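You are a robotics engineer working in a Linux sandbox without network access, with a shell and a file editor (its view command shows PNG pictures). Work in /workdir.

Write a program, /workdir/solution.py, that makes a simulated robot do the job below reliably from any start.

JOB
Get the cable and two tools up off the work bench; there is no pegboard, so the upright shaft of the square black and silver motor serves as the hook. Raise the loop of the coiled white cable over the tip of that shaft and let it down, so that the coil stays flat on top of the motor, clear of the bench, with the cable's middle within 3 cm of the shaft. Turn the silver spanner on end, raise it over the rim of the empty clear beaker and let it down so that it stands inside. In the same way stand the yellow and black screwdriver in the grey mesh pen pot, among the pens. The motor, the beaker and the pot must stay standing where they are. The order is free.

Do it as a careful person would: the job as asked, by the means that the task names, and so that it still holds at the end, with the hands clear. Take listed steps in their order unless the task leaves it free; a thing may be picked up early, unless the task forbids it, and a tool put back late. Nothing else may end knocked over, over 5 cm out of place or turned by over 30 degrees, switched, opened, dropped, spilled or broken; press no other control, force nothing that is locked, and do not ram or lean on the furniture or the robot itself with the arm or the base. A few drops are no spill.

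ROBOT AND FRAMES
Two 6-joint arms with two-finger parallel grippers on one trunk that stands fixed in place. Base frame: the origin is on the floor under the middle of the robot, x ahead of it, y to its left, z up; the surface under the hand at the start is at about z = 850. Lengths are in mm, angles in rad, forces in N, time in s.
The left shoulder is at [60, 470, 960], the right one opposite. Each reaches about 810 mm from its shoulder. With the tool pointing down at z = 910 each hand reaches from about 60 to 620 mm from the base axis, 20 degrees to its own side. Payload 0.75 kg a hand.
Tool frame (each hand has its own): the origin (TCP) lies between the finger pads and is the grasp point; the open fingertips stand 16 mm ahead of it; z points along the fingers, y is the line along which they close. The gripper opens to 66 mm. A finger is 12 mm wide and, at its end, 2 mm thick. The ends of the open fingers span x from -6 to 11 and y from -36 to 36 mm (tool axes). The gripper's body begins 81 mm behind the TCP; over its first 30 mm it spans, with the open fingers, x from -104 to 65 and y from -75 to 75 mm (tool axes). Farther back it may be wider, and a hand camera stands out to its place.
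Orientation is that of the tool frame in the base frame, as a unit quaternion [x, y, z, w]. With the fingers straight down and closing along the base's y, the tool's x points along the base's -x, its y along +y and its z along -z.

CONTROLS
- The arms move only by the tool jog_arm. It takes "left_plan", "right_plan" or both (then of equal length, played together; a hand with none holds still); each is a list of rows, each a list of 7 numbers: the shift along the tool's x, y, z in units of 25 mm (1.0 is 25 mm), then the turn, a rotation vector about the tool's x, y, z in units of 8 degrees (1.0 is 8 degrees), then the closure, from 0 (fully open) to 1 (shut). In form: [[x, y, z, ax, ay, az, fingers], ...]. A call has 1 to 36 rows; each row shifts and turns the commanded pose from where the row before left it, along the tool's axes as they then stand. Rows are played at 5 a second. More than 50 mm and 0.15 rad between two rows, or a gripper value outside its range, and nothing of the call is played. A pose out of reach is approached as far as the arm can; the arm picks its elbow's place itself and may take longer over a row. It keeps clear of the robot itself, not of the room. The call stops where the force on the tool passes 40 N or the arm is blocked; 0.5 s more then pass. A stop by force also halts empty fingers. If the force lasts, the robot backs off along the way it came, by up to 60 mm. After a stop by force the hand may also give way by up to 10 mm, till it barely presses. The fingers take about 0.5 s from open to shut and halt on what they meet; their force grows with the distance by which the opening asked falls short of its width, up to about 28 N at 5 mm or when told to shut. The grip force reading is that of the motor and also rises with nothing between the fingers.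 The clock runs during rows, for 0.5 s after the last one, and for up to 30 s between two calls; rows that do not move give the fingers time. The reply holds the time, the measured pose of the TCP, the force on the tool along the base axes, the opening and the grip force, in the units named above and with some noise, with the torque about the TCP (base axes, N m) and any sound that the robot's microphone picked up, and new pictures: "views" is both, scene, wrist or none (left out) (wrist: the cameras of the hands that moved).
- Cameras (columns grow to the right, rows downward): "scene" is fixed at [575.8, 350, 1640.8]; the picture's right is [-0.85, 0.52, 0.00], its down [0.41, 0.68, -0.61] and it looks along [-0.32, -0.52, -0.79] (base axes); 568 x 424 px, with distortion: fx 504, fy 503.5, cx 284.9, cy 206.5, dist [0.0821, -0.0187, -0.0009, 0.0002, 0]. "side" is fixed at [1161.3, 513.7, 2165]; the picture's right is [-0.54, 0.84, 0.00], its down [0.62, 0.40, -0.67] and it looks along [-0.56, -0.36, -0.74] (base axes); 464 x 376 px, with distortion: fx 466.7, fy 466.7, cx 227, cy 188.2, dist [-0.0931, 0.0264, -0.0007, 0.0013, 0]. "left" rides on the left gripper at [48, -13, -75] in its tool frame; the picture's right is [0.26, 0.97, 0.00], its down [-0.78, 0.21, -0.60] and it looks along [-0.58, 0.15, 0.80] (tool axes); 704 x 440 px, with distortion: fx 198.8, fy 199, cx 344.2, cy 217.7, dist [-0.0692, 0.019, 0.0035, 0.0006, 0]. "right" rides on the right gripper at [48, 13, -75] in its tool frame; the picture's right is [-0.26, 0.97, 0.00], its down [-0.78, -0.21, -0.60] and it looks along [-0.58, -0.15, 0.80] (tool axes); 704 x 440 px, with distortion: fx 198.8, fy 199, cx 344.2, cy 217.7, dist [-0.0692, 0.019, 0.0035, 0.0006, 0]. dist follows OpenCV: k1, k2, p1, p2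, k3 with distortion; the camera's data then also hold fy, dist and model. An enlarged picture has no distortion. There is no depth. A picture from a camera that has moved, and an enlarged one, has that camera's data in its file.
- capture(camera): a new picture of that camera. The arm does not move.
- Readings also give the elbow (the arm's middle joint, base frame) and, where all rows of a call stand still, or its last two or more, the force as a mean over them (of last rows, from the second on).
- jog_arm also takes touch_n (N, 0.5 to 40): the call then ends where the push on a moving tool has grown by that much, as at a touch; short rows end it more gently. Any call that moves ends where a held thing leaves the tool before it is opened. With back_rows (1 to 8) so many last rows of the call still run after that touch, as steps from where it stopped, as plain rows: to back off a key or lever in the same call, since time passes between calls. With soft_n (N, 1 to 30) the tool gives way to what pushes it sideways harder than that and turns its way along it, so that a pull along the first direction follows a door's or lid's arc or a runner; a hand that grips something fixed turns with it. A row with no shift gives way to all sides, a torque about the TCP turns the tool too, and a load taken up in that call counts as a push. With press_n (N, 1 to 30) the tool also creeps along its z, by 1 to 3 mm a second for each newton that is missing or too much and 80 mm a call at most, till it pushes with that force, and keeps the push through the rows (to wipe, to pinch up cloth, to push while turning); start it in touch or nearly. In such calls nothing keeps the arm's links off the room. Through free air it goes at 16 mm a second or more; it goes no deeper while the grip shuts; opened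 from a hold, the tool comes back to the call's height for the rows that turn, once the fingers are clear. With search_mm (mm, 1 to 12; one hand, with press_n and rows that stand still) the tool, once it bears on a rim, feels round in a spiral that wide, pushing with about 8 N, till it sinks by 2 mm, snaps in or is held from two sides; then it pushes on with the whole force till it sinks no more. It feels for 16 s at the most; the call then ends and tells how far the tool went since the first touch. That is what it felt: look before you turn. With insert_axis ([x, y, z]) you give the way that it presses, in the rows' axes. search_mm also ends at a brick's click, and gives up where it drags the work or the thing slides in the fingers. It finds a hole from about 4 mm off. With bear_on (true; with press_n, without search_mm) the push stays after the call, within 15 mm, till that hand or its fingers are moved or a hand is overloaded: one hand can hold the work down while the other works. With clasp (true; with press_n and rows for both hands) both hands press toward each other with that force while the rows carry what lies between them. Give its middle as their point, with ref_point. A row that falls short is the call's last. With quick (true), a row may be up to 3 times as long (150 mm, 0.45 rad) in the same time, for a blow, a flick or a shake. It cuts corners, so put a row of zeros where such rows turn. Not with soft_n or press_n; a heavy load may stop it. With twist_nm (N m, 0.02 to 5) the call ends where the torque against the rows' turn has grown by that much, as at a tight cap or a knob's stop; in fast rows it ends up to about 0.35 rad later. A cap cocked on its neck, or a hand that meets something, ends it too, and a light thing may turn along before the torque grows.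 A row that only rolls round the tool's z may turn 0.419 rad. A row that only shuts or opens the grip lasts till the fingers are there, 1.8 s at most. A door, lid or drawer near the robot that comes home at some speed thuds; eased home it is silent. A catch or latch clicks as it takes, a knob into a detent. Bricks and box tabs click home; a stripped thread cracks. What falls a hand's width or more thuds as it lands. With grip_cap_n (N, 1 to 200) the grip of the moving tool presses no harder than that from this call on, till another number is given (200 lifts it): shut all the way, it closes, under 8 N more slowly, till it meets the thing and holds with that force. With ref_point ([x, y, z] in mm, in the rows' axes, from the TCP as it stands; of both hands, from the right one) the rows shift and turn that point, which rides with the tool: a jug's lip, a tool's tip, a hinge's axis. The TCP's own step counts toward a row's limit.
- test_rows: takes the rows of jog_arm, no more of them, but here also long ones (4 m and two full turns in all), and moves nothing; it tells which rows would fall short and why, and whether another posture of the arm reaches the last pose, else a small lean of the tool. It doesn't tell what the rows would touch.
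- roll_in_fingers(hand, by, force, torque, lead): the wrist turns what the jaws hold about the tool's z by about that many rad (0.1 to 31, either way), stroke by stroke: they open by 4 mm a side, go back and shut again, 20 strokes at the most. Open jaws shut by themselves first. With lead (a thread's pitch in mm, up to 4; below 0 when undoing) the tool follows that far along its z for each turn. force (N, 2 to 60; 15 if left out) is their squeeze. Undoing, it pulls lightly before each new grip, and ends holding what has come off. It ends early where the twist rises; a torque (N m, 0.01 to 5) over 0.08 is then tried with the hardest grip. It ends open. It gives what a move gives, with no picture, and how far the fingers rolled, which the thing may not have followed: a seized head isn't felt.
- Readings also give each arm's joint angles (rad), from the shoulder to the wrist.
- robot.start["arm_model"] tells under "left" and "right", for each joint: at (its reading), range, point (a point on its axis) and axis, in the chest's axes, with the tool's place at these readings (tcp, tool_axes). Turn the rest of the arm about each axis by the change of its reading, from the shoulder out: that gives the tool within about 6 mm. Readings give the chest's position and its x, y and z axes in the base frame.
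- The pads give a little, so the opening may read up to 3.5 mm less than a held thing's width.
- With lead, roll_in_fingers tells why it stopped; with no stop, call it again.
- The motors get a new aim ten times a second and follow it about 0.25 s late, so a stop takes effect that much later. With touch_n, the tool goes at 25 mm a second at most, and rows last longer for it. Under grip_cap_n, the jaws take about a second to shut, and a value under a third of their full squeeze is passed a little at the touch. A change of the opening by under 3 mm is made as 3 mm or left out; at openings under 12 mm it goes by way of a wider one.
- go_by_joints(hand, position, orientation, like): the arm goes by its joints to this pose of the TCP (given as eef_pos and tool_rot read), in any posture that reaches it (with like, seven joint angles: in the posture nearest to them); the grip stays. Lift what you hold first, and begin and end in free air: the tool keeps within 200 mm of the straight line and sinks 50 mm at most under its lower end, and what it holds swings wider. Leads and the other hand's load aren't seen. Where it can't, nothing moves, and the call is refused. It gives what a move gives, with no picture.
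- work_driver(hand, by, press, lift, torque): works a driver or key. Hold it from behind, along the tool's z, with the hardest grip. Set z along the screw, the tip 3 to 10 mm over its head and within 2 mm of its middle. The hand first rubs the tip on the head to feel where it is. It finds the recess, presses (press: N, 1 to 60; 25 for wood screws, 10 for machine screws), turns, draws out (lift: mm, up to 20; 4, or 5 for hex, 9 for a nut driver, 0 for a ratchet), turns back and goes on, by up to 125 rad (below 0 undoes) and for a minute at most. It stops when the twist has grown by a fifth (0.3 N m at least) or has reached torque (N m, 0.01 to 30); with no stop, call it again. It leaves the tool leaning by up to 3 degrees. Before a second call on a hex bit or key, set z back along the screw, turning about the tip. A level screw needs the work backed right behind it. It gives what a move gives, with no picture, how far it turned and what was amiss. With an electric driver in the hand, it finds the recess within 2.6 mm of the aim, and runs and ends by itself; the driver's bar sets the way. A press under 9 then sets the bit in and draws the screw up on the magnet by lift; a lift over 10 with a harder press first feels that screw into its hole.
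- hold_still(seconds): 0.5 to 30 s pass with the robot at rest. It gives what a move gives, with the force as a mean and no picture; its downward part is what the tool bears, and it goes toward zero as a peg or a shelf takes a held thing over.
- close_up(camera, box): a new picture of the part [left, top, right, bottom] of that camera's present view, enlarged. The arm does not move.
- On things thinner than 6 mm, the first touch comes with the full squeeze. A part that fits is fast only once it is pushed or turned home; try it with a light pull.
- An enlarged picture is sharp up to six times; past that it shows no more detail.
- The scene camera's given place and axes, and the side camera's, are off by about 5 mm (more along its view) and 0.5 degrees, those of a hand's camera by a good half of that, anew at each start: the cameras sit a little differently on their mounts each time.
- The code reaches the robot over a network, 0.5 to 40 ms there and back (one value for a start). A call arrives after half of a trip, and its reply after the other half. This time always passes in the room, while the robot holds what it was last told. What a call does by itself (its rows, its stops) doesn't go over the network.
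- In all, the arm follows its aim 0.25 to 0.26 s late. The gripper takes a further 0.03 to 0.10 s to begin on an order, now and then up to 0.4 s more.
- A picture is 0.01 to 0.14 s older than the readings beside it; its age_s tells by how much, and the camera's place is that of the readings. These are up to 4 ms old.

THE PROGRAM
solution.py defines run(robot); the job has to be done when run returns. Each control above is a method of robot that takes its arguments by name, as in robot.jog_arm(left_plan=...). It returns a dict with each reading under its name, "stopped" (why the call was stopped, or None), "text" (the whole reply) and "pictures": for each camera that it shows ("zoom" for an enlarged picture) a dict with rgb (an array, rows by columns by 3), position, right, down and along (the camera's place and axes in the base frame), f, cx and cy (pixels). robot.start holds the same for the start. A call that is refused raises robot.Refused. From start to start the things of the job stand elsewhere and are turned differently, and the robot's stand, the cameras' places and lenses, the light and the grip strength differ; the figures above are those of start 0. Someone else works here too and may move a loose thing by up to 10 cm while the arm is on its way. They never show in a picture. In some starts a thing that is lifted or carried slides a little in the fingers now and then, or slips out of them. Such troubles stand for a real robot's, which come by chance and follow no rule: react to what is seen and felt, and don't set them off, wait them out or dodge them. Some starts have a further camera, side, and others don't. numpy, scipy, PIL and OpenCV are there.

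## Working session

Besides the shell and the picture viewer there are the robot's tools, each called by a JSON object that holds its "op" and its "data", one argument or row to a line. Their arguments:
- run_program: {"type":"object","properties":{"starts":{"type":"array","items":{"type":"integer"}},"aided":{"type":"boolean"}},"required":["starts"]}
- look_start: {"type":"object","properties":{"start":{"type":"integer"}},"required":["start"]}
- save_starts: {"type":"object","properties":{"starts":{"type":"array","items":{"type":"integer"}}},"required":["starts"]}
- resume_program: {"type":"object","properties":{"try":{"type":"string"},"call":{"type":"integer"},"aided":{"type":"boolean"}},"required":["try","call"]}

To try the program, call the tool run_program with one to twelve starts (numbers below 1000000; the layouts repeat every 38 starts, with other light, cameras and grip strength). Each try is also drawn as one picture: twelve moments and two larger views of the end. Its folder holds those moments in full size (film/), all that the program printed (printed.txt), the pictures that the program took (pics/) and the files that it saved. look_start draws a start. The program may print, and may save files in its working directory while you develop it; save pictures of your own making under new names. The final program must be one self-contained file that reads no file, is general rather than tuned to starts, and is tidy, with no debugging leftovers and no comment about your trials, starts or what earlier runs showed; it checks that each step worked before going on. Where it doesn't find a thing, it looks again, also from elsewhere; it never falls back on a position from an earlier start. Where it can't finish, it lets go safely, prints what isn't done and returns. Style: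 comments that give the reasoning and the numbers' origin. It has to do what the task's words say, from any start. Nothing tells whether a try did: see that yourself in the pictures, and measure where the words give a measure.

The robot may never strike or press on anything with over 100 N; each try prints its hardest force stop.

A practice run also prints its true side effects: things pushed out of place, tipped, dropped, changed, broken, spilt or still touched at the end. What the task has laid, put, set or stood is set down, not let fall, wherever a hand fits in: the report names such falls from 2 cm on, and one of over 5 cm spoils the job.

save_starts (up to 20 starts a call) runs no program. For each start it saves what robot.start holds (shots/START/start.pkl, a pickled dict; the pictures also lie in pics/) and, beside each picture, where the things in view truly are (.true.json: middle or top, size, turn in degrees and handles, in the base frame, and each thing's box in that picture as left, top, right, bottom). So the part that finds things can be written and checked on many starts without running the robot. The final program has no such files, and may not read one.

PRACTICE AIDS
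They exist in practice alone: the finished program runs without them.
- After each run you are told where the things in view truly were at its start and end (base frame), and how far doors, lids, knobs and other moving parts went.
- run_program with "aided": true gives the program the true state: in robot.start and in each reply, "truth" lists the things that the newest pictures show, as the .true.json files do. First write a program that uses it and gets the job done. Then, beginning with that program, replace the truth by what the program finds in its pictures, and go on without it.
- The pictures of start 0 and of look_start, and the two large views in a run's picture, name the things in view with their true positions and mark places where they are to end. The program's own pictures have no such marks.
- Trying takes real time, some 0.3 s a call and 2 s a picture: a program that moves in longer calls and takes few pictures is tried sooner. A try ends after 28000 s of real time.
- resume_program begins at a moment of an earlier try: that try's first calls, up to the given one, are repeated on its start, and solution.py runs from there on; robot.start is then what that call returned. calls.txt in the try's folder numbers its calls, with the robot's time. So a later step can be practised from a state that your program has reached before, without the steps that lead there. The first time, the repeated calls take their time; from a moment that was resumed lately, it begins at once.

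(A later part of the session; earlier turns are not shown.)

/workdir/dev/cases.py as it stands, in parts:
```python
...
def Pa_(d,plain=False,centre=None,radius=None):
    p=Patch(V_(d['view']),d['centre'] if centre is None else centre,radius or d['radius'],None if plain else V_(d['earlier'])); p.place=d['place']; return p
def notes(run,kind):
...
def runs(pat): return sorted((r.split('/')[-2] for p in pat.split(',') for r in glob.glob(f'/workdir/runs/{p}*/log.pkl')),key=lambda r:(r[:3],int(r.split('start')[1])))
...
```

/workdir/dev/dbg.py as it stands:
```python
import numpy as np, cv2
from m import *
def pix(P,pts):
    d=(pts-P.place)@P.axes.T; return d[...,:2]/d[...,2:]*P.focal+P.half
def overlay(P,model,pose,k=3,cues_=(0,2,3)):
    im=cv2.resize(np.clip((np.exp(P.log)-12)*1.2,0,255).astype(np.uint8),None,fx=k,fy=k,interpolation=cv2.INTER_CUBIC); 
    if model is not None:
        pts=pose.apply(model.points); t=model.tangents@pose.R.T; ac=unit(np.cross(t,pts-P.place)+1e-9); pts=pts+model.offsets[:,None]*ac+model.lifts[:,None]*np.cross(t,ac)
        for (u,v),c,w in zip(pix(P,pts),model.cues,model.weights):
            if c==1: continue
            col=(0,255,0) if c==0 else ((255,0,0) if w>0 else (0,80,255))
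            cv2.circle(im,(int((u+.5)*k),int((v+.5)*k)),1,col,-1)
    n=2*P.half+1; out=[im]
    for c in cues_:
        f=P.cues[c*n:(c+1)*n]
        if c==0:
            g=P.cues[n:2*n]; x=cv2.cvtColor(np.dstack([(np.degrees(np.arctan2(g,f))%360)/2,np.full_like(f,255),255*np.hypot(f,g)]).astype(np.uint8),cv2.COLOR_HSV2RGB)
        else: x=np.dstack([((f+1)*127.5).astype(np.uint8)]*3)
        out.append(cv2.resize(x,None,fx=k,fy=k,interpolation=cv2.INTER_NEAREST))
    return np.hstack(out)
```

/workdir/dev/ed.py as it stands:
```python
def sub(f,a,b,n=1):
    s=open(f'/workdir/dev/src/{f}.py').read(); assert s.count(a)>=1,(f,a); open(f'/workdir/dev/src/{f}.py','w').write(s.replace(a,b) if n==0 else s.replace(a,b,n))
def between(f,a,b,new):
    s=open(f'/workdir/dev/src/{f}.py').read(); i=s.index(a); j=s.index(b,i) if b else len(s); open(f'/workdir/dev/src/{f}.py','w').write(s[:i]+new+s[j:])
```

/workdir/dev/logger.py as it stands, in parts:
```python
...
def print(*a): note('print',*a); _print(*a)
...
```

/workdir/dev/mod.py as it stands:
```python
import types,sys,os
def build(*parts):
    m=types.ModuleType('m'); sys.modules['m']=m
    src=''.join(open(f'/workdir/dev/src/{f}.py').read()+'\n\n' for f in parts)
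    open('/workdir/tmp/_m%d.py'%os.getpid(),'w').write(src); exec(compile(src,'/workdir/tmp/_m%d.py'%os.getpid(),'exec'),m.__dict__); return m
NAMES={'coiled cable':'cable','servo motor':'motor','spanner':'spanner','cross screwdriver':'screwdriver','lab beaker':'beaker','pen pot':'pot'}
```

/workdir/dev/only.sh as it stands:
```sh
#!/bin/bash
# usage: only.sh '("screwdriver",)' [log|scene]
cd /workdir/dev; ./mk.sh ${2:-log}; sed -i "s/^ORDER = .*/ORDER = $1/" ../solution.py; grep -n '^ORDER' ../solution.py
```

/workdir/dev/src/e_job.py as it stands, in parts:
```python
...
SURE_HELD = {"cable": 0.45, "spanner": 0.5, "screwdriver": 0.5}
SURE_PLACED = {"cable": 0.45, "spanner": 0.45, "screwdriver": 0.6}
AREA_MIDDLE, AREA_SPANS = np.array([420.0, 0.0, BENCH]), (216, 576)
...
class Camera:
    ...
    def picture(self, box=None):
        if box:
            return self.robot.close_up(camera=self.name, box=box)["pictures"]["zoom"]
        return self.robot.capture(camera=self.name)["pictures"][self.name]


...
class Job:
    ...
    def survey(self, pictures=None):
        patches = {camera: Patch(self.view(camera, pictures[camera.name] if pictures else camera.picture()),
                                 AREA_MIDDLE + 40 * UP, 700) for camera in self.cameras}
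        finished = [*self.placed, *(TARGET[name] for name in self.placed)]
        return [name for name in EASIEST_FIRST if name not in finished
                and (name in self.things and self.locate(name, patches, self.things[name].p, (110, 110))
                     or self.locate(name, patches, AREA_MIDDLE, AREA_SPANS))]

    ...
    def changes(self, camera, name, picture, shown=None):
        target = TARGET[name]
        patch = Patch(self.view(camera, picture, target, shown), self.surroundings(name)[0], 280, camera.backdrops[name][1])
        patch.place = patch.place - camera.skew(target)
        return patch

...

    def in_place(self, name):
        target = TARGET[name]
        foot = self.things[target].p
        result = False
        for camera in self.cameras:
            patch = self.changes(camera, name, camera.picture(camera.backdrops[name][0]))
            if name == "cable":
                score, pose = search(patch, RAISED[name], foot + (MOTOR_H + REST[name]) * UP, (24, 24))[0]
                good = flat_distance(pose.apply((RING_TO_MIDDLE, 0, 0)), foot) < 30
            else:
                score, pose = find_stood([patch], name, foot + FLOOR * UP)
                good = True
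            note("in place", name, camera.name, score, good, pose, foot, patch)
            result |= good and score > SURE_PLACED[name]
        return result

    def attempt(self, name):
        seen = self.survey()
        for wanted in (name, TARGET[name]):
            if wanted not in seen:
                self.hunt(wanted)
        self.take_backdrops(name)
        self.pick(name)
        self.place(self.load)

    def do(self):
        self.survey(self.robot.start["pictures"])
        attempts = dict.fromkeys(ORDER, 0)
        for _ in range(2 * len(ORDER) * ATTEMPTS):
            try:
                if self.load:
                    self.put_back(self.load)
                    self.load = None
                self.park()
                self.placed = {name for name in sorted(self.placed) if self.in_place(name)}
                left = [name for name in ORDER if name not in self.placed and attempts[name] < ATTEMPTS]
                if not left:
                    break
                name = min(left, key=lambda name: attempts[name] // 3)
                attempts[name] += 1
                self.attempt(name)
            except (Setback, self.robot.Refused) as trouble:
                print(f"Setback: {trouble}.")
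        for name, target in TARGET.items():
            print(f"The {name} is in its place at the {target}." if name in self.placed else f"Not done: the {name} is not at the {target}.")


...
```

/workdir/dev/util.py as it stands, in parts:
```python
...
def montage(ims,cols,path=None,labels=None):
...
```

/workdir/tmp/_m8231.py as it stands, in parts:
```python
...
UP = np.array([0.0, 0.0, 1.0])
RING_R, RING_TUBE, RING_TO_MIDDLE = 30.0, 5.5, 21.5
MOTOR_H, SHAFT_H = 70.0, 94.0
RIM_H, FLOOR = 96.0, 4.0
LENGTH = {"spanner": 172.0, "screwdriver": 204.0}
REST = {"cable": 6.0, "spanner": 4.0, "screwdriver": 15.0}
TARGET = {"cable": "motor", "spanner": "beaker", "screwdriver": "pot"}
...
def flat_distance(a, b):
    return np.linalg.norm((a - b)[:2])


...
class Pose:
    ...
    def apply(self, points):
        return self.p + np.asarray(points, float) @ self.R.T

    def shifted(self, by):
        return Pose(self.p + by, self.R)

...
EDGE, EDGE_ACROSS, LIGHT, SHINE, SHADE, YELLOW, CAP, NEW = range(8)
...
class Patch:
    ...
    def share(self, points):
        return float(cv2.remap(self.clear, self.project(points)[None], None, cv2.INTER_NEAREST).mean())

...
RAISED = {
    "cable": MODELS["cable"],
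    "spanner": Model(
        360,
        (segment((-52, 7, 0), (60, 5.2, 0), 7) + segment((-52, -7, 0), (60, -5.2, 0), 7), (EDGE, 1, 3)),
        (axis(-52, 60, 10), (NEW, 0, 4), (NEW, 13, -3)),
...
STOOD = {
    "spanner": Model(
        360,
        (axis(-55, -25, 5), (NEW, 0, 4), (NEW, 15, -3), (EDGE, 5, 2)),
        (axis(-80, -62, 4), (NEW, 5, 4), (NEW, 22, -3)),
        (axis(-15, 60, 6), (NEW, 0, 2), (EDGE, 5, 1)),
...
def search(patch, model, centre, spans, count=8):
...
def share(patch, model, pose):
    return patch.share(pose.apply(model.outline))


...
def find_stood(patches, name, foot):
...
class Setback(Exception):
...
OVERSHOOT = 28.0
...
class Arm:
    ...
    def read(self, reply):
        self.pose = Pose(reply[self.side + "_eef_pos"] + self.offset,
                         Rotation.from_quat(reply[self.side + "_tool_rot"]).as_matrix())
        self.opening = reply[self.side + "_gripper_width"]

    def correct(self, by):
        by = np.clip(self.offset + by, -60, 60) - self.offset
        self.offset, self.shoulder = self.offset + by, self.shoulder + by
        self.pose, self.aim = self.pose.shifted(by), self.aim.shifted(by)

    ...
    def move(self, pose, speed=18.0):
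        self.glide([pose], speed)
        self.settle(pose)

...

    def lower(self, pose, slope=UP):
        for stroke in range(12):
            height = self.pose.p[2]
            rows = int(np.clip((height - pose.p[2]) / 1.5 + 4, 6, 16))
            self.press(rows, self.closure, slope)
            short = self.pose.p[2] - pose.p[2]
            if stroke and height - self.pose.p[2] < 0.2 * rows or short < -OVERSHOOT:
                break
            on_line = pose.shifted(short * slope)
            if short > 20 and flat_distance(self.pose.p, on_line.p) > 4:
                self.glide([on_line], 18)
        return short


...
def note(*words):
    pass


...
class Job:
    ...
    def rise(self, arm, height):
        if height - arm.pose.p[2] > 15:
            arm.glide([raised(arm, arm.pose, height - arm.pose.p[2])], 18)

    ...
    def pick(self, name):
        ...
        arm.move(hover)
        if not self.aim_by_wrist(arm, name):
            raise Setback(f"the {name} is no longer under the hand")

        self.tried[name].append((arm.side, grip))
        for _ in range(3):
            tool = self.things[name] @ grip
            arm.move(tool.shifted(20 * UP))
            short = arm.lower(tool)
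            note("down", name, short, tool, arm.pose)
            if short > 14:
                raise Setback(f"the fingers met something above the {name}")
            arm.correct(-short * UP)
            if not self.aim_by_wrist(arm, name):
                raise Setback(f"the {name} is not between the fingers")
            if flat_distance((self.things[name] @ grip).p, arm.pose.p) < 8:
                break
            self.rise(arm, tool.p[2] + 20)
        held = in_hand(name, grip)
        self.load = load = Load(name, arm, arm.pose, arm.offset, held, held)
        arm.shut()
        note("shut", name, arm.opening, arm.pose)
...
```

```bash
cd /workdir/dev; cat > /tmp/p1.py <<'E'
import sys; sys.path.insert(0,'/workdir/dev')
from ed import *
sub('c_arm','''    def lower(self, pose, slope=UP):''','''    def lower(self, pose, slope=UP, overshoot=OVERSHOOT):''')
sub('c_arm','''or short < -OVERSHOOT:
                break''','''or short < -overshoot:
                break''')
sub('e_job','''            short = arm.lower(tool)
            note("down", name, short, tool, arm.pose)
            if short > 14:
                raise Setback(f"the fingers met something above the {name}")
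            arm.correct(-short * UP)
''','''            short = arm.lower(tool, overshoot=9)
            note("down", name, short, tool, arm.pose)
            if short > 14:
                raise Setback(f"the fingers met something above the {name}")
            if short > -9:
                arm.correct(-short * UP)
            else:
                self.rise(arm, tool.p[2] + 30)
                arm.move(tool.shifted(3 * UP))
''')
E
python /tmp/p1.py; ./only.sh '("screwdriver",)' log; sed -n 28,40p ../runs/017_start19/calls.txt | cut -c1-200; cat rel5.py pens.py fin.py
```

```text
1343 ../solution.py
902:ORDER = ("screwdriver",)
28 57.5 s jog_arm
29 57.5 s capture
30 60.2 s jog_arm
31 63.5 s jog_arm
32 64.4 s jog_arm
33 71.1 s jog_arm
34 71.1 s capture
35 71.3 s capture
36 73.2 s close_up
37 73.3 s close_up
38 81.0 s jog_arm
39 81.7 s jog_arm
40 81.8 s capture
from lg import *
from rel4 import true_state,unit
import glob
from scipy.spatial.transform import Rotation as Rot
for f in sorted(x for p in sys.argv[1].split(',') for x in glob.glob(f'/workdir/runs/{p}*/log.pkl')):
    L=pickle.load(open(f,'rb')); T={}
    ks=[i for i,e in enumerate(L) if e['name']=='note' and e['words'][0]=='lowered' and e['words'][1]=='screwdriver']
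    if not ks: print(f,'none'); continue
    k=ks[0]; ax=L[k]['words'][3]['R'][:,2]
    sk=[i for i,e in enumerate(L[:k]) if e['name']=='note' and e['words'][0]=='sight'][-1]; w=L[sk]['words']
    held_R=w[10]['R'].T@w[6]['R']; plan=(L[k]['words'][3]['R']@held_R)[:,0]; u=-unit(plan*(1,1,0)); v=np.cross([0,0,1],u)
    pens=None; last=None; pot0=None
    print(f.split('/')[-2],'views',len(w[8]),'lowerings',len(ks),'short %.0f'%L[k]['words'][2])
    for i,e in enumerate(L):
        tr=e.get('R',{}).get('truth',[]); got=False
        for t in tr:
            if t['name'] in NAMES and 'centre' in t: T[NAMES[t['name']]]=t; got|=NAMES[t['name']]=='screwdriver'
        p=[t for t in tr if t['name']=='ballpoint pen']
        if len(p)==3: pens=p
        if i<sk-3 or 'R' not in e or not got: continue
        pc=np.array(T['pot']['centre'])
        if pot0 is None:
            pot0=pc; an=[np.degrees(np.arctan2((np.array(t['centre'])-pc)@v,(np.array(t['centre'])-pc)@u)) for t in pens]
            if min(an,key=abs)>0: v=-v
            print('    hand %.0f'%np.degrees(np.arctan2(ax@v,ax@u)))
        c,x=true_state(T,ax); tip=c+102*x
        s='tip(%3.0f %3.0f %3.0f) lean(%3.0f %3.0f)'%(tip@u,tip@v,tip[2],np.degrees(np.arctan2(-x@u,-x[2])),np.degrees(np.arctan2(-x@v,-x[2])))
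        q=' '.join(sorted('(%3.0f %3.0f t%d)'%((np.array(t['centre'])-pc)@u,(np.array(t['centre'])-pc)@v,t['tilt']) for t in p))
        cl=list(e['kw'].values())[0][-1][6] if e['name']=='jog_arm' else None
        key=(np.round(tip/6).tolist(),q)
        if e['name']=='jog_arm' and key!=last and (tip[2]<100 or last is None): print('   ',e['n'],'P' if 'press_n' in e['kw'] else ' ','c%.1f'%cl,s,'pot(%2.0f %2.0f)'%((pc-pot0)@u,(pc-pot0)@v),q); last=key
from lg import *
import glob
for f in sorted(x for p in sys.argv[1].split(',') for x in glob.glob(f'/workdir/runs/{p}*/log.pkl')):
    L=[e for e in pickle.load(open(f,'rb')) if 'R' in e]; P=[]; T={}
    for e in L:
        p=[t for t in e['R'].get('truth',[]) if t['name']=='ballpoint pen']
        for t in e['R'].get('truth',[]):
            if t['name'] in NAMES and 'centre' in t: T[NAMES[t['name']]]=t
        if len(p)==3 or (p and not P): P=p
    a=T['screwdriver']; x=np.array(a['handles'][0])-a['centre']
    print('%-12s'%f.split('/')[-2],'lean %2.0f'%np.degrees(np.arctan2(np.hypot(*x[:2]),x[2])),[(t['tilt'],int(t['centre'][2]-850)) for t in P])
from lg import *
import glob
for f in sorted(glob.glob(f'/workdir/runs/{sys.argv[1]}*/log.pkl')):
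    L=[e for e in pickle.load(open(f,'rb')) if 'R' in e]; T={};T0={}
    for e in L:
        for t in e['R'].get('truth',[]):
            if t['name'] in NAMES and 'centre' in t: T[NAMES[t['name']]]=t; T0.setdefault(NAMES[t['name']],t)
    d=lambda a,b: np.array(T[a]['centre'])-T[b]['centre']
    m=lambda a: np.linalg.norm(np.array(T[a]['centre'])-T0[a]['centre'])
    a=T['screwdriver']; x=np.array(a['handles'][0])-a['centre']
    print('%-14s'%f.split('/')[-2],'calls %3d t%4d'%(len(L),max(e['R'].get('time',0) for e in L)),' '.join('%s r%2.0f z%3.0f t%3d |'%(a[:2],np.hypot(*d(a,b)[:2]),T[a]['centre'][2]-850,T[a]['tilt']) for a,b in(('cable','motor'),('spanner','beaker'),('screwdriver','pot'))),'lean %2.0f'%np.degrees(np.arctan2(np.hypot(*x[:2]),x[2])),'foot',a['foot_top_z'][0]-850,'moved %.0f %.0f %.0f'%(m('motor'),m('beaker'),m('pot')))
```

{"op": "resume_program", "data": {
  "try": "017_start19",
  "call": 34,
  "aided": true
}}

```text
start 19: the program ran to its end; ended at 159 s after 38 calls; force stops 0; side effects: none; picture: runs/018_start19/film.png
truly, at the start (base frame, mm): coiled cable middle [326.0, 82.0, 857.0], turned -90.0 degrees; servo motor middle [419.0, -61.0, 897.0], turned -139.0 degrees; spanner middle [264.0, -194.0, 854.0], turned -66.0 degrees; beaker top [413.0, -322.0, 854.0], turned -123.0 degrees; cross screwdriver middle [310.0, 224.0, 865.0], turned -27.0 degrees; pen pot top [449.0, 69.0, 854.0], turned 164.0 degrees; ballpoint pen middle [429.0, 50.0, 924.0], turned 164.0 degrees; ballpoint pen middle [442.0, 96.0, 924.0], turned 165.0 degrees; lab beaker middle [414.0, -321.0, 897.0], turned -123.0 degrees; turntable switch middle [522.0, -230.0, 905.0], turned to -25.0 degrees (shut -25.0, open 25.0); ballpoint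 pen middle [476.0, 61.0, 924.0], turned 164.0 degrees; pen pot middle [449.0, 69.0, 899.0], turned 164.0 degrees; speed dial middle [528.0, -380.0, 910.0], turned to -50.0 degrees (shut -50.0, open 50.0); reset button middle [630.0, -115.0, 899.0], slid to -0.0 (shut 0.0, open 4.0); wooden ball middle [552.0, 135.0, 879.0], turned -90.0 degrees; roll timer switch middle [623.0, -45.0, 900.0], turned to -25.0 degrees (shut -25.0, open 25.0)
truly, at the end (base frame, mm): coiled cable middle [326.0, 82.0, 857.0], turned -90.0 degrees; servo motor middle [419.0, -61.0, 897.0], turned -139.0 degrees; spanner middle [264.0, -194.0, 854.0], turned -66.0 degrees; cross screwdriver middle [443.0, 49.0, 941.0], turned 66.0 degrees; pen pot top [449.0, 69.0, 854.0], turned 164.0 degrees; lab beaker middle [414.0, -321.0, 897.0], turned -123.0 degrees; hex key middle [360.0, -464.0, 853.0], turned -90.0 degrees; ballpoint pen middle [441.0, 96.0, 924.0], turned 165.0 degrees; jar lid middle [290.0, 630.0, 949.0], turned -90.0 degrees; ballpoint pen middle [427.0, 53.0, 924.0], turned 164.0 degrees; turntable switch middle [522.0, -230.0, 905.0], turned to -25.0 degrees (shut -25.0, open 25.0); speed dial middle [528.0, -380.0, 910.0], turned to -50.0 degrees (shut -50.0, open 50.0); bead jar middle [290.0, 630.0, 901.0], turned -90.0 degrees; pen pot middle [449.0, 69.0, 899.0], turned 164.0 degrees; ballpoint pen middle [476.0, 61.0, 924.0], turned 164.0 degrees; bench scale tare button middle [514.0, 395.0, 869.0], slid to -0.0 (shut 0.0, open 2.0)
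truly, parts that move: turntable switch turns from -25 (shut) to 25 (open) degrees: -25 at the start, -25 to -25 on the way, -25 at the end; speed dial turns from -50 (shut) to 50 (open) degrees: -50 at the start, -50 to -50 on the way, -50 at the end; reset button slides from 0 (shut) to 4 (open) mm: -0 at the start, -0 to -0 on the way, -0 at the end; roll timer switch turns from -25 (shut) to 25 (open) degrees: -25 at the start, -25 to -25 on the way, -25 at the end; grey bench drawer slides from 0 (shut) to 330 (open) mm: 0 at the start, 0 to 0 on the way, 0 at the end; bench scale tare button slides from 0 (shut) to 2 (open) mm: -0 at the start, -0 to -0 on the way, -0 at the end
Not done: the cable is not at the motor.
Not done: the spanner is not at the beaker.
The screwdriver is in its place at the pot.
```

```bash
cd /workdir/dev; python pens.py 017; python rel5.py 017 | cut -c1-150
```

```text
017_start13  lean 28 [(10, 74), (16, 72), (10, 74)]
017_start19  lean 90 [(10, 74), (10, 74), (11, 74)]
017_start20  lean 31 [(10, 74), (10, 74), (11, 74)]
017_start23  lean 35 [(21, 71), (15, 73), (12, 73)]
017_start25  lean 29 [(10, 74), (20, 71), (13, 73)]
017_start30  lean 27 [(10, 74), (20, 71), (8, 74)]
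017_start33  lean 30 [(10, 74), (10, 74), (11, 74)]
017_start4   lean 29 [(10, 74), (11, 74), (10, 74)]
017_start13 views 2 lowerings 1 short 1
    hand 92
    37   c1.0 tip( 15  16 162) lean( 17  -7) pot( 0  0) (  6  27 t10) ( 20 -20 t11) (-27  -7 t10)
    39 P c1.0 tip( -0  18  79) lean( 17  -7) pot( 0  0) (  6  27 t10) ( 20 -20 t11) (-27  -7 t10)
    40 P c1.0 tip( -9  20  36) lean( 17  -7) pot( 0  0) (  6  27 t10) ( 20 -20 t11) (-27  -7 t10)
    41 P c1.0 tip(-17  22   4) lean( 17  -7) pot( 0  0) (  6  27 t10) ( 20 -20 t10) (-27  -7 t10)
    42 P c1.0 tip(-17  22   4) lean( 17  -7) pot( 0  0) (  6  27 t10) ( 20 -20 t11) (-27  -7 t10)
    45   c0.0 tip(-21  45  11) lean( 26 -29) pot( 0  0) (  8  27 t10) ( 17 -18 t16) (-27  -7 t10)
    46   c0.0 tip(-22  48  13) lean( 28 -32) pot( 0  0) (  8  27 t10) ( 17 -18 t16) (-27  -7 t10)
/workdir/runs/017_start19/log.pkl none
017_start20 views 2 lowerings 1 short 8
    hand 93
    34   c1.0 tip( 10   2 157) lean( 22  -1) pot( 0  0) (  5  28 t10) ( 22 -18 t10) (-26 -10 t11)
    38 P c1.0 tip( -8   4  67) lean( 21  -1) pot( 0  0) (  5  28 t10) ( 22 -18 t10) (-26 -10 t11)
    39   c1.0 tip(-11   5  70) lean( 22  -1) pot( 0  0) (  5  28 t10) ( 22 -18 t10) (-26 -10 t11)
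    40 P c1.0 tip(-14   5  35) lean( 20  -1) pot( 0  0) (  5  28 t10) ( 22 -18 t10) (-26 -10 t11)
    41   c1.0 tip(-15   3  32) lean( 22  -0) pot( 0  0) (  5  28 t10) ( 22 -18 t10) (-26 -10 t11)
    42 P c1.0 tip(-16   5   5) lean( 21  -1) pot( 0  0) (  5  28 t10) ( 22 -18 t10) (-26 -10 t11)
    43 P c1.0 tip(-15   5   3) lean( 21  -1) pot( 0  0) (  5  28 t10) ( 22 -18 t10) (-27 -10 t11)
    46   c0.0 tip(-35   3   4) lean( 31   0) pot( 0  0) (  5  28 t11) ( 22 -18 t10) (-26 -10 t10)
017_start23 views 2 lowerings 1 short -3
    hand -49
    27   c1.0 tip(  2  12 155) lean( 19   2) pot( 0  0) (  1  29 t10) ( 24 -15 t11) (-25 -13 t10)
    29 P c1.0 tip(-12  10  72) lean( 17   1) pot( 0  0) (  1  29 t10) ( 24 -15 t11) (-25 -13 t10)
    30 P c1.0 tip(-20   7  28) lean( 17   2) pot( 0  0) (  1  29 t10) ( 24 -15 t11) (-25 -13 t10)
    31 P c1.0 tip(-27   4   4) lean( 17   2) pot( 0  0) ( -0  28 t10) ( 24 -15 t10) (-25 -13 t10)
    35   c0.0 tip(-36  -3   6) lean( 32   1) pot(-1 -0) (  8 -21 t21) ( 19  18 t15) ( 22 -15 t12)
    36   c0.0 tip(-36  -3   6) lean( 32   1) pot(-1 -0) (  8 -21 t21) ( 19  18 t15) ( 24 -13 t12)
017_start25 views 2 lowerings 1 short -5
    hand -89
    36   c1.0 tip(  3  14 160) lean( 20   3) pot( 0  0) ( -2  28 t11) ( 25 -12 t10) (-23 -16 t10)
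    38 P c1.0 tip(-15   8  75) lean( 21   4) pot( 0  0) ( -2  28 t11) ( 25 -12 t10) (-23 -16 t10)
    39 P c1.0 tip(-23   5  26) lean( 21   4) pot( 0  0) ( -2  28 t11) ( 25 -12 t10) (-23 -16 t10)
    40 P c1.0 tip(-28   2   5) lean( 22   5) pot(-1 -1) ( -7  27 t10) ( 25 -12 t10) (-24 -14 t10)
    41 P c1.0 tip(-27   2   4) lean( 21   5) pot(-1 -1) ( 24 -13 t10) (-21  14 t20) (-27  -3 t13)
    44   c0.0 tip(-32   1   5) lean( 29   6) pot(-1 -1) ( 25 -12 t10) (-20  14 t20) (-27  -3 t13)
    47   c0.0 tip(-32   1   5) lean( 29   6) pot(-1 -1) ( 25 -12 t10)
017_start30 views 2 lowerings 1 short -1
    hand 97
    45   c1.0 tip(  8   5 143) lean( 18   0) pot( 0  0) (  3  27 t10) ( 22 -17 t11) (-27 -10 t10)
    49 P c1.0 tip( -6  18  87) lean( 18  -6) pot( 0  0) (  3  27 t10) ( 22 -17 t11) (-27 -10 t10)
    50 P c1.0 tip(-17  21  39) lean( 19  -7) pot( 0  0) (  3  27 t10) ( 22 -17 t11) (-27 -10 t10)
    51 P c1.0 tip(-22  23  15) lean( 19  -7) pot( 0  0) (  3  27 t10) ( 22 -17 t11) (-27 -10 t10)
    52 P c1.0 tip(-25  27   5) lean( 19  -8) pot( 0  0) (  3  28 t10) ( 22 -17 t11) (-27 -10 t10)
    53 P c1.0 tip(-25  27   4) lean( 18  -8) pot( 0  0) (  3  28 t10) ( 22 -17 t10) (-27 -10 t10)
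    56   c0.0 tip(-15  53  13) lean( 23 -33) pot( 0  0) (  3  28 t8) ( 17 -12 t24) (-27 -10 t10)
    57   c0.0 tip(-14  57  16) lean( 25 -36) pot( 0  0) (  3  28 t8) ( 19 -13 t20) (-27 -10 t10)
017_start33 views 2 lowerings 1 short 2
    hand 99
    29   c1.0 tip( 12   5 154) lean( 17  -2) pot( 0  0) (  6  28 t10) ( 21 -19 t10) (-27  -8 t11)
    31 P c1.0 tip( -8   6  87) lean( 18  -2) pot( 0  0) (  6  28 t10) ( 21 -19 t10) (-27  -8 t11)
    32 P c1.0 tip(-16   8  53) lean( 18  -2) pot( 0  0) (  6  28 t10) ( 21 -19 t10) (-27  -8 t11)
    33 P c1.0 tip(-24   9  21) lean( 18  -2) pot( 0  0) (  6  28 t10) ( 21 -19 t10) (-27  -8 t11)
    34 P c1.0 tip(-30  12   4) lean( 18  -3) pot( 0  0) (  6  28 t10) ( 20 -18 t10) (-27  -8 t11)
    39   c0.0 tip(-34  13   5) lean( 30  -6) pot( 0  0) (  6  28 t10) ( 20 -18 t10) (-27  -8 t11)
017_start4 views 2 lowerings 1 short 3
    hand 86
    33   c1.0 tip(  7   2 154) lean( 21   1) pot( 0  0) (  5  28 t11) ( 21 -19 t10) (-26  -9 t10)
    35 P c1.0 tip( -7   5  63) lean( 21   1) pot( 0  0) (  5  28 t11) ( 21 -19 t10) (-26  -9 t10)
    36 P c1.0 tip(-13   7  21) lean( 21   1) pot( 0  0) (  5  28 t11) ( 21 -19 t10) (-26  -9 t10)
    37 P c1.0 tip(-16   8   4) lean( 21   1) pot( 0  0) (  5  28 t11) ( 21 -19 t10) (-26  -9 t10)
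    41   c0.0 tip(-30  22   5) lean( 29 -13) pot( 0  0) (  5  28 t11) ( 21 -19 t10) (-26  -9 t10)
    44   c0.0 tip(-30  22   5) lean( 29 -13) pot( 0  0) 
```

```bash
cd /workdir/dev; cat ip.py; cat cases.py; cat sg3.py
```

```text
from cases import *
ims=[];lab=[]
for r in runs(sys.argv[1]):
    seen=set()
    for c in notes(r,'in place'):
        w=c['w']
        if w[1]!=sys.argv[2] or w[2] in seen: continue
        seen.add(w[2]); P=Pa_(w[7]); s,pose=leaning(P,w[1],np.sign(tool_ends(w[1],P_(w[8]))[0,0]),w[6]+4*UP)
        im=overlay(P,STOOD[w[1]],pose,2,()); u,v=(2*pix(P,w[6]+100*UP)).astype(int); h=150
        ims.append(np.pad(im,((h,h),(h,h),(0,0)))[v:v+2*h,u:u+2*h]); lab.append('%s %s %.2f t%d'%(r[9:],w[2],s,c['T'][w[1]]['tilt']))
montage(ims,5,'../tmp/a.png',lab)
import os; os.environ['OPENBLAS_NUM_THREADS']='1'
from lg import *
from mod import *
build('a_geom','b_see','c_arm','d_plan','e_job'); from m import *
import m as M_
from dbg import *
import glob
cv2.setNumThreads(1)
def P_(w): return Pose(w['p'],w['R'])
def V_(d):
    if d is None: return None
    v=View.__new__(View); v.__dict__.update(d); v.rgb=cv2.imdecode(d['rgb'],cv2.IMREAD_COLOR); v.clear=cv2.imdecode(d['clear'],0); return v
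def Pa_(d,plain=False,centre=None,radius=None):
    p=Patch(V_(d['view']),d['centre'] if centre is None else centre,radius or d['radius'],None if plain else V_(d['earlier'])); p.place=d['place']; return p
def notes(run,kind):
    f=f'/workdir/tmp/notes_{run}.pkl'
    if not os.path.exists(f):
        out=[]; T={}
        for e in pickle.load(open(f'/workdir/runs/{run}/log.pkl','rb')):
            if 'R' in e:
                n=e['n']
                for t in e['R'].get('truth',[]):
                    if t['name'] in NAMES and 'centre' in t: T[NAMES[t['name']]]=dict(t,n=n)
                if 'left_gripper_width' in e['R']: W={s:(e['R'][s+'_gripper_width'],np.array(e['R'][s+'_eef_pos']),np.array(e['R'][s+'_tool_rot'])) for s in('left','right')}
            elif e['words'][0]!='locate': out.append(dict(run=run,n=n,w=e['words'],T=dict(T),W=W))
        pickle.dump(out,open(f,'wb'))
    return [c for c in pickle.load(open(f,'rb')) if c['w'][0]==kind]
def runs(pat): return sorted((r.split('/')[-2] for p in pat.split(',') for r in glob.glob(f'/workdir/runs/{p}*/log.pkl')),key=lambda r:(r[:3],int(r.split('start')[1])))
def true_mid(c,name): return np.array(c['T'][name]['centre'])
def true_axis(c,name):
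    t=c['T'][name]
    if name=='screwdriver': return unit(np.array(t['centre'])-t['handles'][0])
from cases import *
import multiprocessing as mp, time, types
from util import load
S0=load(0)
def mkarm(c,pose):
    side=min(('left','right'),key=lambda s:np.linalg.norm(c['W'][s][1]-pose.p))
    a=Arm(types.SimpleNamespace(start=S0),side); a.pose=pose; a.opening=c['W'][side][0]; a.shoulder=a.shoulder+pose.p-c['W'][side][1]; return a
def cases(pat):
    out=[]
    for r in runs(pat):
        H={c['n']:c for c in notes(r,'hand')}; first={}; shuts=[c['n'] for c in notes(r,'shut')]
        for i,c in enumerate(notes(r,'sight')):
            if c['w'][1]=='cable': continue
            key=max(n for n in shuts if n<c['n']); first.setdefault(key,i); out.append((r,i,first[key]))
    return out
def one(a):
    r,i,i0,cams,fn,opt=a; A=notes(r,'sight'); c=A[i]; w=c['w']; name=w[1]; h=[x for x in notes(r,'hand') if x['n']==c['n']][0]['w']
    w0=A[i0]['w']; grip=P_(w0[10]).inverse()@P_(w0[5]); held=P_(w[10]).inverse()@P_(w[5]); rest=w[9]
    if name=='screwdriver' and r<'012': grip=grip@Pose(-3.5*UP,rot_y(.078))
    if len(w[8])!=len(h[5]) or max(cams)>=len(w[8]) or (len(cams)==1 and False): return None
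    tool=P_(h[7]); tilt=c['T'][name]['tilt']
    if [x for x in notes(r,'shut') if x['n']<c['n']][-1]['T'][name]['tilt']>90: tilt=180-tilt
    if len(cams)==1 and not rest:
        side=min(('left','right'),key=lambda s:np.linalg.norm(c['W'][s][1]-tool.p)); tool=Pose(np.array([*tool.p[:2],c['W'][side][1][2]]),tool.R)
    arm=mkarm(c,tool); two=len(cams)>1 and not rest
    hs,off=find_hand([Pa_(h[5][k]) for k in cams],arm.pose.p,arm.solids(),16*two); tool=tool.shifted(off)
    Ps=[Pa_(w[8][k]) for k in cams]; t0=time.time()
    s,seen=fn(Ps,name,tool,grip,held,two,rest,**opt); vis=sum(share(P,RAISED[name],seen) for P in Ps)
    e=(seen.p-w[7]['p']*(1,1,0))-(true_mid(c,name)-true_mid(c,TARGET[name])*(1,1,0)); ax=true_axis(c,name)
    if ax is not None: e=e+3.5*seen.R[:,2]; ax=unit(ax-0.078*seen.R[:,2])
    if ax is not None: d=102*(seen.R[:,0]-ax); ang=np.degrees(np.arccos(min(1,seen.R[:,0]@ax)))
    else:
        n=seen.R[:,2]; t=np.radians(tilt); da=t-np.arccos(n[2]); ang=np.degrees(abs(da))
        d=86*long_end(name,grip)*(seen.R[:,0]-turn(da*unit(np.cross(UP,n)))@seen.R[:,0])
    g=tool@grip; tp=np.degrees(np.arccos(min(1,g.R[:,0]@ax))) if ax is not None else abs(tilt-np.degrees(np.arccos(g.R[2,2])))
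    return dict(r=r,n=c['n'],name=name,rest=rest,cams=cams,s=s/max(vis,.4),e=np.hypot(*(e+d)[:2]),ec=np.hypot(*e[:2]),z=(e+d)[2],ang=ang,tp=tp,t=time.time()-t0,seen=seen,i=i,ev=e@seen.R,dv=d@seen.R,gv=None if ax is None else (g.R[:,0]-ax)@seen.R*102)
def old(Ps,name,tool,grip,held,two,rest): return find_held(Ps,name,tool,held,6*two)
def go(fn,opt={},pat='010,011',camsets=((0,),(1,),(0,1))):
    jobs=[(*x,cams,fn,opt) for x in cases(pat) for cams in camsets]
    with mp.Pool(2) as p: return [x for x in p.map(one,jobs) if x]
def summ(R):
    for name in LENGTH:
        print(name[:2],'  '.join('%s%d: n%d e %.0f/%.0f/%.0f c%.0f/%.0f a%.0f/%.0f'%('r' if rest else 'h',k,len(X),*np.percentile([x['e'] for x in X],(50,90,100)),*np.percentile([x['ec'] for x in X],(50,100)),*np.percentile([x['ang'] for x in X],(90,100))) for rest in (False,True) for k in (1,2) for X in [[x for x in R if x['name']==name and x['rest']==rest and len(x['cams'])==k]] if X))
def worst(R,lim=16): print(' | '.join('%s/%d%s %s%s s%.2f e%.0f z%.0f a%.0f tp%.0f'%(x['r'][9:],x['n'],'r'*x['rest'],x['name'][:2],''.join(map(str,x['cams'])),x['s'],x['e'],x['z'],x['ang'],x['tp']) for x in R if x['e']>lim))
if __name__=='__main__':
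    R=go(old); summ(R); worst(R); print(np.mean([x['t'] for x in R]))
    for name in LENGTH: print(name,'true pivots',sorted(round(x['tp']) for x in R if x['name']==name and x['cams']==(0,)))
```

```bash
cd /workdir/dev; cat > ip2.py <<'E'
from cases import *
import multiprocessing as mp
name=sys.argv[2]
def one(a):
    r,i=a; c=notes(r,'in place')[i]; w=c['w']; P=Pa_(w[7])
    s,pose=find_stood([P],name,w[6]+4*UP)
    t=c['T'][name]; tg=c['T'][TARGET[name]]
    inside=np.hypot(*(np.array(t['centre'])-tg['centre'])[:2])<45 and t['centre'][2]>900
    return r,c['n'],w[2],round(s,2),round(share(P,STOOD[name],pose),2),inside,round(w[3],2)
jobs=[]
for r in runs(sys.argv[1]):
    cnt={}
    for i,c in enumerate(notes(r,'in place')):
        if c['w'][1]==name:
            k=c['w'][2]; cnt[k]=cnt.get(k,0)+1
            jobs.append((r,i))
with mp.Pool(2) as p: R=p.map(one,jobs)
for cam in('scene','side'):
    print(cam,'true',sorted(x[3] for x in R if x[5] and x[2]==cam))
print('low',sorted((x for x in R if x[5]),key=lambda x:x[3])[:10])
print('false',[x for x in R if not x[5]])
E
time python ip2.py 012,013,014,015 spanner; time python ip2.py 016,017 screwdriver
```

```text
scene true [0.67, 0.67, 0.67, 0.68, 0.68, 0.69, 0.69, 0.7, 0.71, 0.72, 0.74, 0.74, 0.75, 0.76, 0.76, 0.76, 0.77, 0.77, 0.78, 0.78, 0.8, 0.8, 0.81, 0.81, 0.82, 0.83, 0.83, 0.84, 0.84, 0.85, 0.86, 0.86, 0.87, 0.87, 0.9, 0.9, 0.91, 0.91, 0.91]
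side true []
low [('014_start4', 79, 'scene', 0.67, 1.0, True, 0.79), ('014_start4', 142, 'scene', 0.67, 1.0, True, 0.79), ('014_start25', 136, 'scene', 0.67, 1.0, True, 0.7), ('014_start25', 81, 'scene', 0.68, 1.0, True, 0.76), ('015_start28', 121, 'scene', 0.68, 1.0, True, 0.79), ('015_start19', 77, 'scene', 0.69, 1.0, True, 0.77), ('015_start19', 120, 'scene', 0.69, 1.0, True, 0.77), ('015_start28', 76, 'scene', 0.7, 1.0, True, 0.79), ('015_start29', 123, 'scene', 0.71, 1.0, True, 0.77), ('015_start29', 74, 'scene', 0.72, 1.0, True, 0.79)]
false [('015_start30', 95, 'scene', 0.56, 1.0, np.False_, 0.78), ('015_start30', 139, 'scene', 0.55, 1.0, np.False_, 0.78)]
scene true [0.79, 0.8, 0.86, 0.9, 0.9, 0.9, 0.91, 0.92, 0.93, 0.94, 0.94, 0.95, 0.95, 0.97, 0.97, 0.99, 0.99]
side true [0.84, 0.96, 0.96, 0.97, 0.97, 0.97, 0.98]
low [('016_start28', 52, 'scene', 0.79, 1.0, True, 0.79), ('017_start23', 40, 'scene', 0.8, 1.0, True, 0.8), ('017_start23', 41, 'side', 0.84, 1.0, True, 0.84), ('017_start33', 43, 'scene', 0.86, 1.0, True, 0.86), ('016_start4', 48, 'scene', 0.9, 1.0, True, 0.9), ('016_start29', 45, 'scene', 0.9, 1.0, True, 0.9), ('017_start13', 51, 'scene', 0.9, 1.0, True, 0.9), ('016_start33', 62, 'scene', 0.91, 1.0, True, 0.91), ('016_start19', 41, 'scene', 0.92, 1.0, True, 0.92), ('016_start35', 62, 'scene', 0.93, 1.0, True, 0.93)]
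false []
real	0m5.312s
user	0m7.665s
sys	0m1.139s

real	0m2.591s
user	0m4.098s
sys	0m0.542s
```

```bash
cd /workdir/dev; python lg.py 015_start30 50 100 q | cut -c1-220; cat > ip3.py <<'E'
from cases import *
ims=[];lab=[]
for a in sys.argv[2:]:
    r,n=a.split(':')
    for c in notes(r,'in place'):
        w=c['w']
        if w[1]!=sys.argv[1] or c['n']!=int(n): continue
        P=Pa_(w[7]); s,pose=find_stood([P],w[1],w[6]+4*UP)
        u,v=(2*pix(P,w[6]+100*UP)).astype(int); h=150
        for im in (overlay(P,STOOD[w[1]],pose,2,()),cv2.resize(np.dstack([np.split(P.cues,8)[NEW]*255]*3).astype(np.uint8),None,fx=2,fy=2)):
            ims.append(np.pad(im,((h,h),(h,h),(0,0)))[v:v+2*h,u:u+2*h]); lab.append('%s %s %.2f'%(r[9:],w[2],s))
montage(ims,4,'../tmp/a.png',lab)
E
python ip3.py spanner 015_start30:95 014_start4:79 014_start25:81 015_start28:76
```

```text
     # hover spanner 0.47 0.68 <350 -322 854 az7 el0> <348 -318 854 az7 el0> P <302 -328 921 az8 el10>  TRUE [ 350 -302  854] -176
     # down spanner 0.47 <301 -328 867 az7 el9> <302 -329 867 az7 el10>  TRUE [ 350 -302  854] -176
     # hover spanner 0.40 0.59 <350 -322 854 az7 el0> <346 -320 854 az8 el0> P <302 -329 867 az7 el10>  TRUE [ 350 -302  854] -176
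     # shut spanner 16.70 <307 -331 867 az7 el10>  TRUE [ 351 -303  854] -174
     # hand spanner 0.54 [  8 -16   0] 1 [P] False <416 -436 1125 az-119 el-69>  TRUE [ 436 -402 1083] -117
     # sight spanner 0.72 0.92 1 <425 -449 1074 az-118 el-79> <433 -442 1059 az-118 el-78> <411 -448 850 az0 el0> [P] False <424 -452 1125 az-119 el-69>  TRUE [ 436 -402 1083] -117
     # hand spanner 0.48 [4 4 0] 1 [P] False <410 -445 1134 az-121 el-69>  TRUE [ 422 -395 1092] -117
     # sight spanner 0.69 0.88 1 <423 -431 1068 az-122 el-78> <419 -435 1068 az-123 el-78> <411 -448 850 az0 el0> [P] False <414 -441 1134 az-121 el-69>  TRUE [ 422 -395 1092] -117
     # lowered spanner -30.86 <413 -440 1004 az-119 el-68> <415 -439 973 az-118 el-69>  TRUE [ 423 -395  928] -119
     # hand spanner 0.46 [0 4 0] 1 [P] False <413 -441 1133 az-119 el-68>  TRUE [ 420 -396 1090] -117
     # sight spanner 0.73 0.90 1 <418 -432 1067 az-119 el-77> <421 -430 1066 az138 el-87> <411 -448 850 az0 el0> [P] False <413 -437 1133 az-119 el-68>  TRUE [ 420 -396 1090] -117
     # hand spanner 0.45 [ 8 12  0] 1 [P] False <416 -427 1137 az-114 el-55>  TRUE [ 419 -396 1085] -121
     # sight spanner 0.65 0.88 1 <427 -422 1070 az-119 el-77> <426 -416 1064 az-121 el-78> <411 -448 850 az0 el0> [P] False <424 -415 1137 az-114 el-55>  TRUE [ 419 -396 1085] -121
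     # hand spanner 0.39 [10 16  0] 1 [P] False <418 -433 1138 az-114 el-55>  TRUE [ 412 -414 1087] -121
     # sight spanner 0.70 0.88 1 <429 -417 1065 az-121 el-78> <422 -423 1070 az-117 el-63> <411 -448 850 az0 el0> [P] False <428 -417 1138 az-114 el-55>  TRUE [ 412 -414 1087] -121
     # hand spanner 0.34 [0 0 0] 1 [P] False <424 -431 1139 az-113 el-63>  TRUE [ 413 -423 1092] -122
     # sight spanner 0.60 0.98 1 <424 -429 1071 az-117 el-71> <421 -435 1070 az-96 el-72> <411 -448 850 az0 el0> [P] False <424 -431 1139 az-113 el-63>  TRUE [ 413 -423 1092] -122
     # print Setback: the right arm was stopped in row 6 (right hand): the held thing left the tool; the commanded pose is now the measured one. 
     # in place cable scene 0.81 True <564 -199 926 az-91 el0> [ 563.8 -208.8  850. ] P <0 -31 13 az-32 el-23>  TRUE [ 557 -205  927] -91
     # in place spanner scene 0.78 True <384 -419 937 az-116 el-74> [ 411.  -447.5  850. ] P <64 4 27 az-4 el10>  TRUE [ 453 -466  854] -87
```

View /workdir/tmp/a.png

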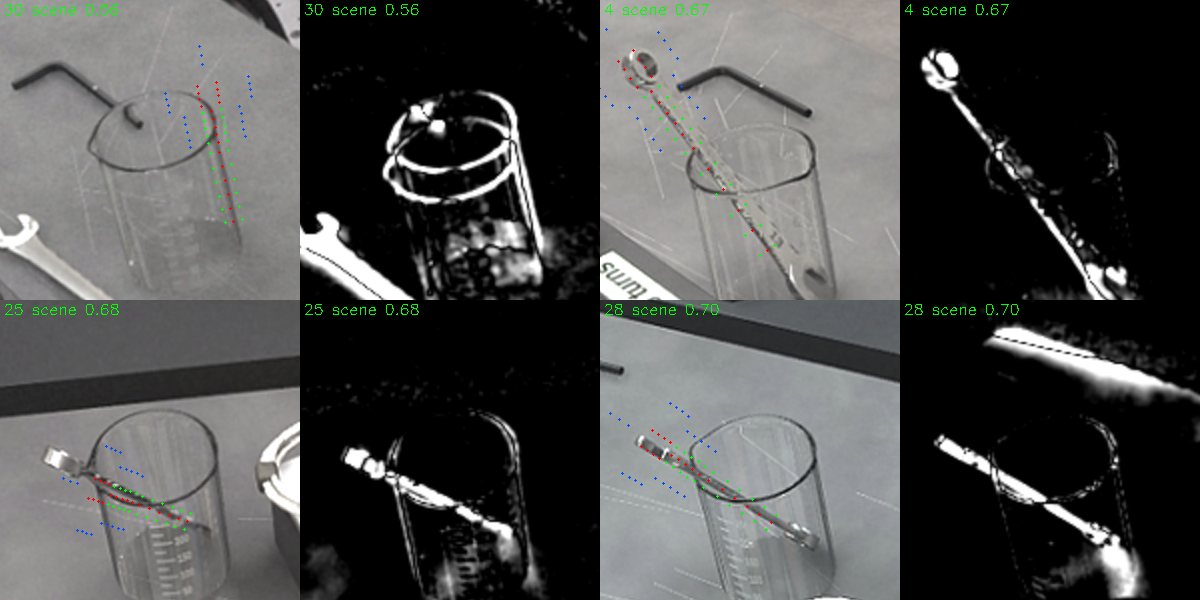

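```bash
cd /workdir/dev; cat > /tmp/p1.py <<'E'
import sys; sys.path.insert(0,'/workdir/dev')
from ed import *
s=open('src/e_job.py').read()
a=s.index('    def in_place(self, name):'); b=s.index('    def attempt(self, name):')
s=s[:a]+'''    def likeness_in_place(self, camera, name):
        foot = self.things[TARGET[name]].p
        patch = self.changes(camera, name, camera.picture(camera.backdrops[name][0]))
        if name in LENGTH:
            score, pose = find_stood([patch], name, foot + FLOOR * UP)
        else:
            score, pose = search(patch, RAISED[name], foot + (MOTOR_H + REST[name]) * UP, (24, 24))[0]
            score *= flat_distance(pose.apply((RING_TO_MIDDLE, 0, 0)), foot) < 30
        note("in place", name, camera.name, score, True, pose, foot, patch)
        return score

    def review(self):
        for name in sorted(self.placed):
            score = max(self.likeness_in_place(camera, name) for camera in self.cameras)
            if score < SURE_PLACED:
                self.placed.remove(name)
                pose = self.things.pop(name)
                if score > LIKELY_PLACED and name not in self.survey():
                    self.placed.add(name)
                    self.things[name] = pose

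'''+s[b:]
s=s.replace('''                self.placed = {name for name in sorted(self.placed) if self.in_place(name)}
''','''                self.review()
''').replace('SURE_PLACED = {"cable": 0.45, "spanner": 0.45, "screwdriver": 0.6}','SURE_PLACED, LIKELY_PLACED = 0.65, 0.4')
open('src/e_job.py','w').write(s)
E
python /tmp/p1.py; ./mk.sh log; ls ../runs | grep -E '^01[2-7]' | tr '\n' ' '; python - <<'E'
from cases import *
print(sorted(round(c['w'][3],2) for r in runs('012,013,014,015') for c in notes(r,'in place') if c['w'][1]=='cable'))
E
```

```text
1348 ../solution.py
012_start10 012_start12 012_start22 012_start26 012_start31 012_start34 012_start4 012_start5 013_start0 013_start11 013_start15 013_start25 013_start31 013_start37 013_start4 013_start6 014_start0 014_start11 014_start13 014_start15 014_start25 014_start31 014_start37 014_start4 014_start6 014_start7 015_start16 015_start17 015_start19 015_start20 015_start23 015_start28 015_start29 015_start30 015_start33 015_start35 016_start19 016_start20 016_start23 016_start25 016_start28 016_start29 016_start30 016_start33 016_start35 016_start4 017_start13 017_start19 017_start20 017_start23 017_start25 017_start30 017_start33 017_start4 [0.43, 0.6, 0.67, 0.69, 0.69, 0.69, 0.69, 0.69, 0.69, 0.69, 0.69, 0.69, 0.69, 0.69, 0.69, 0.69, 0.7, 0.7, 0.7, 0.7, 0.7, 0.7, 0.7, 0.7, 0.7, 0.71, 0.71, 0.71, 0.71, 0.71, 0.71, 0.72, 0.72, 0.72, 0.72, 0.72, 0.72, 0.72, 0.73, 0.73, 0.73, 0.74, 0.74, 0.74, 0.75, 0.75, 0.75, 0.75, 0.75, 0.75, 0.75, 0.75, 0.75, 0.76, 0.76, 0.76, 0.76, 0.77, 0.77, 0.77, 0.81, 0.81, 0.81, 0.82, 0.82, 0.84]
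```

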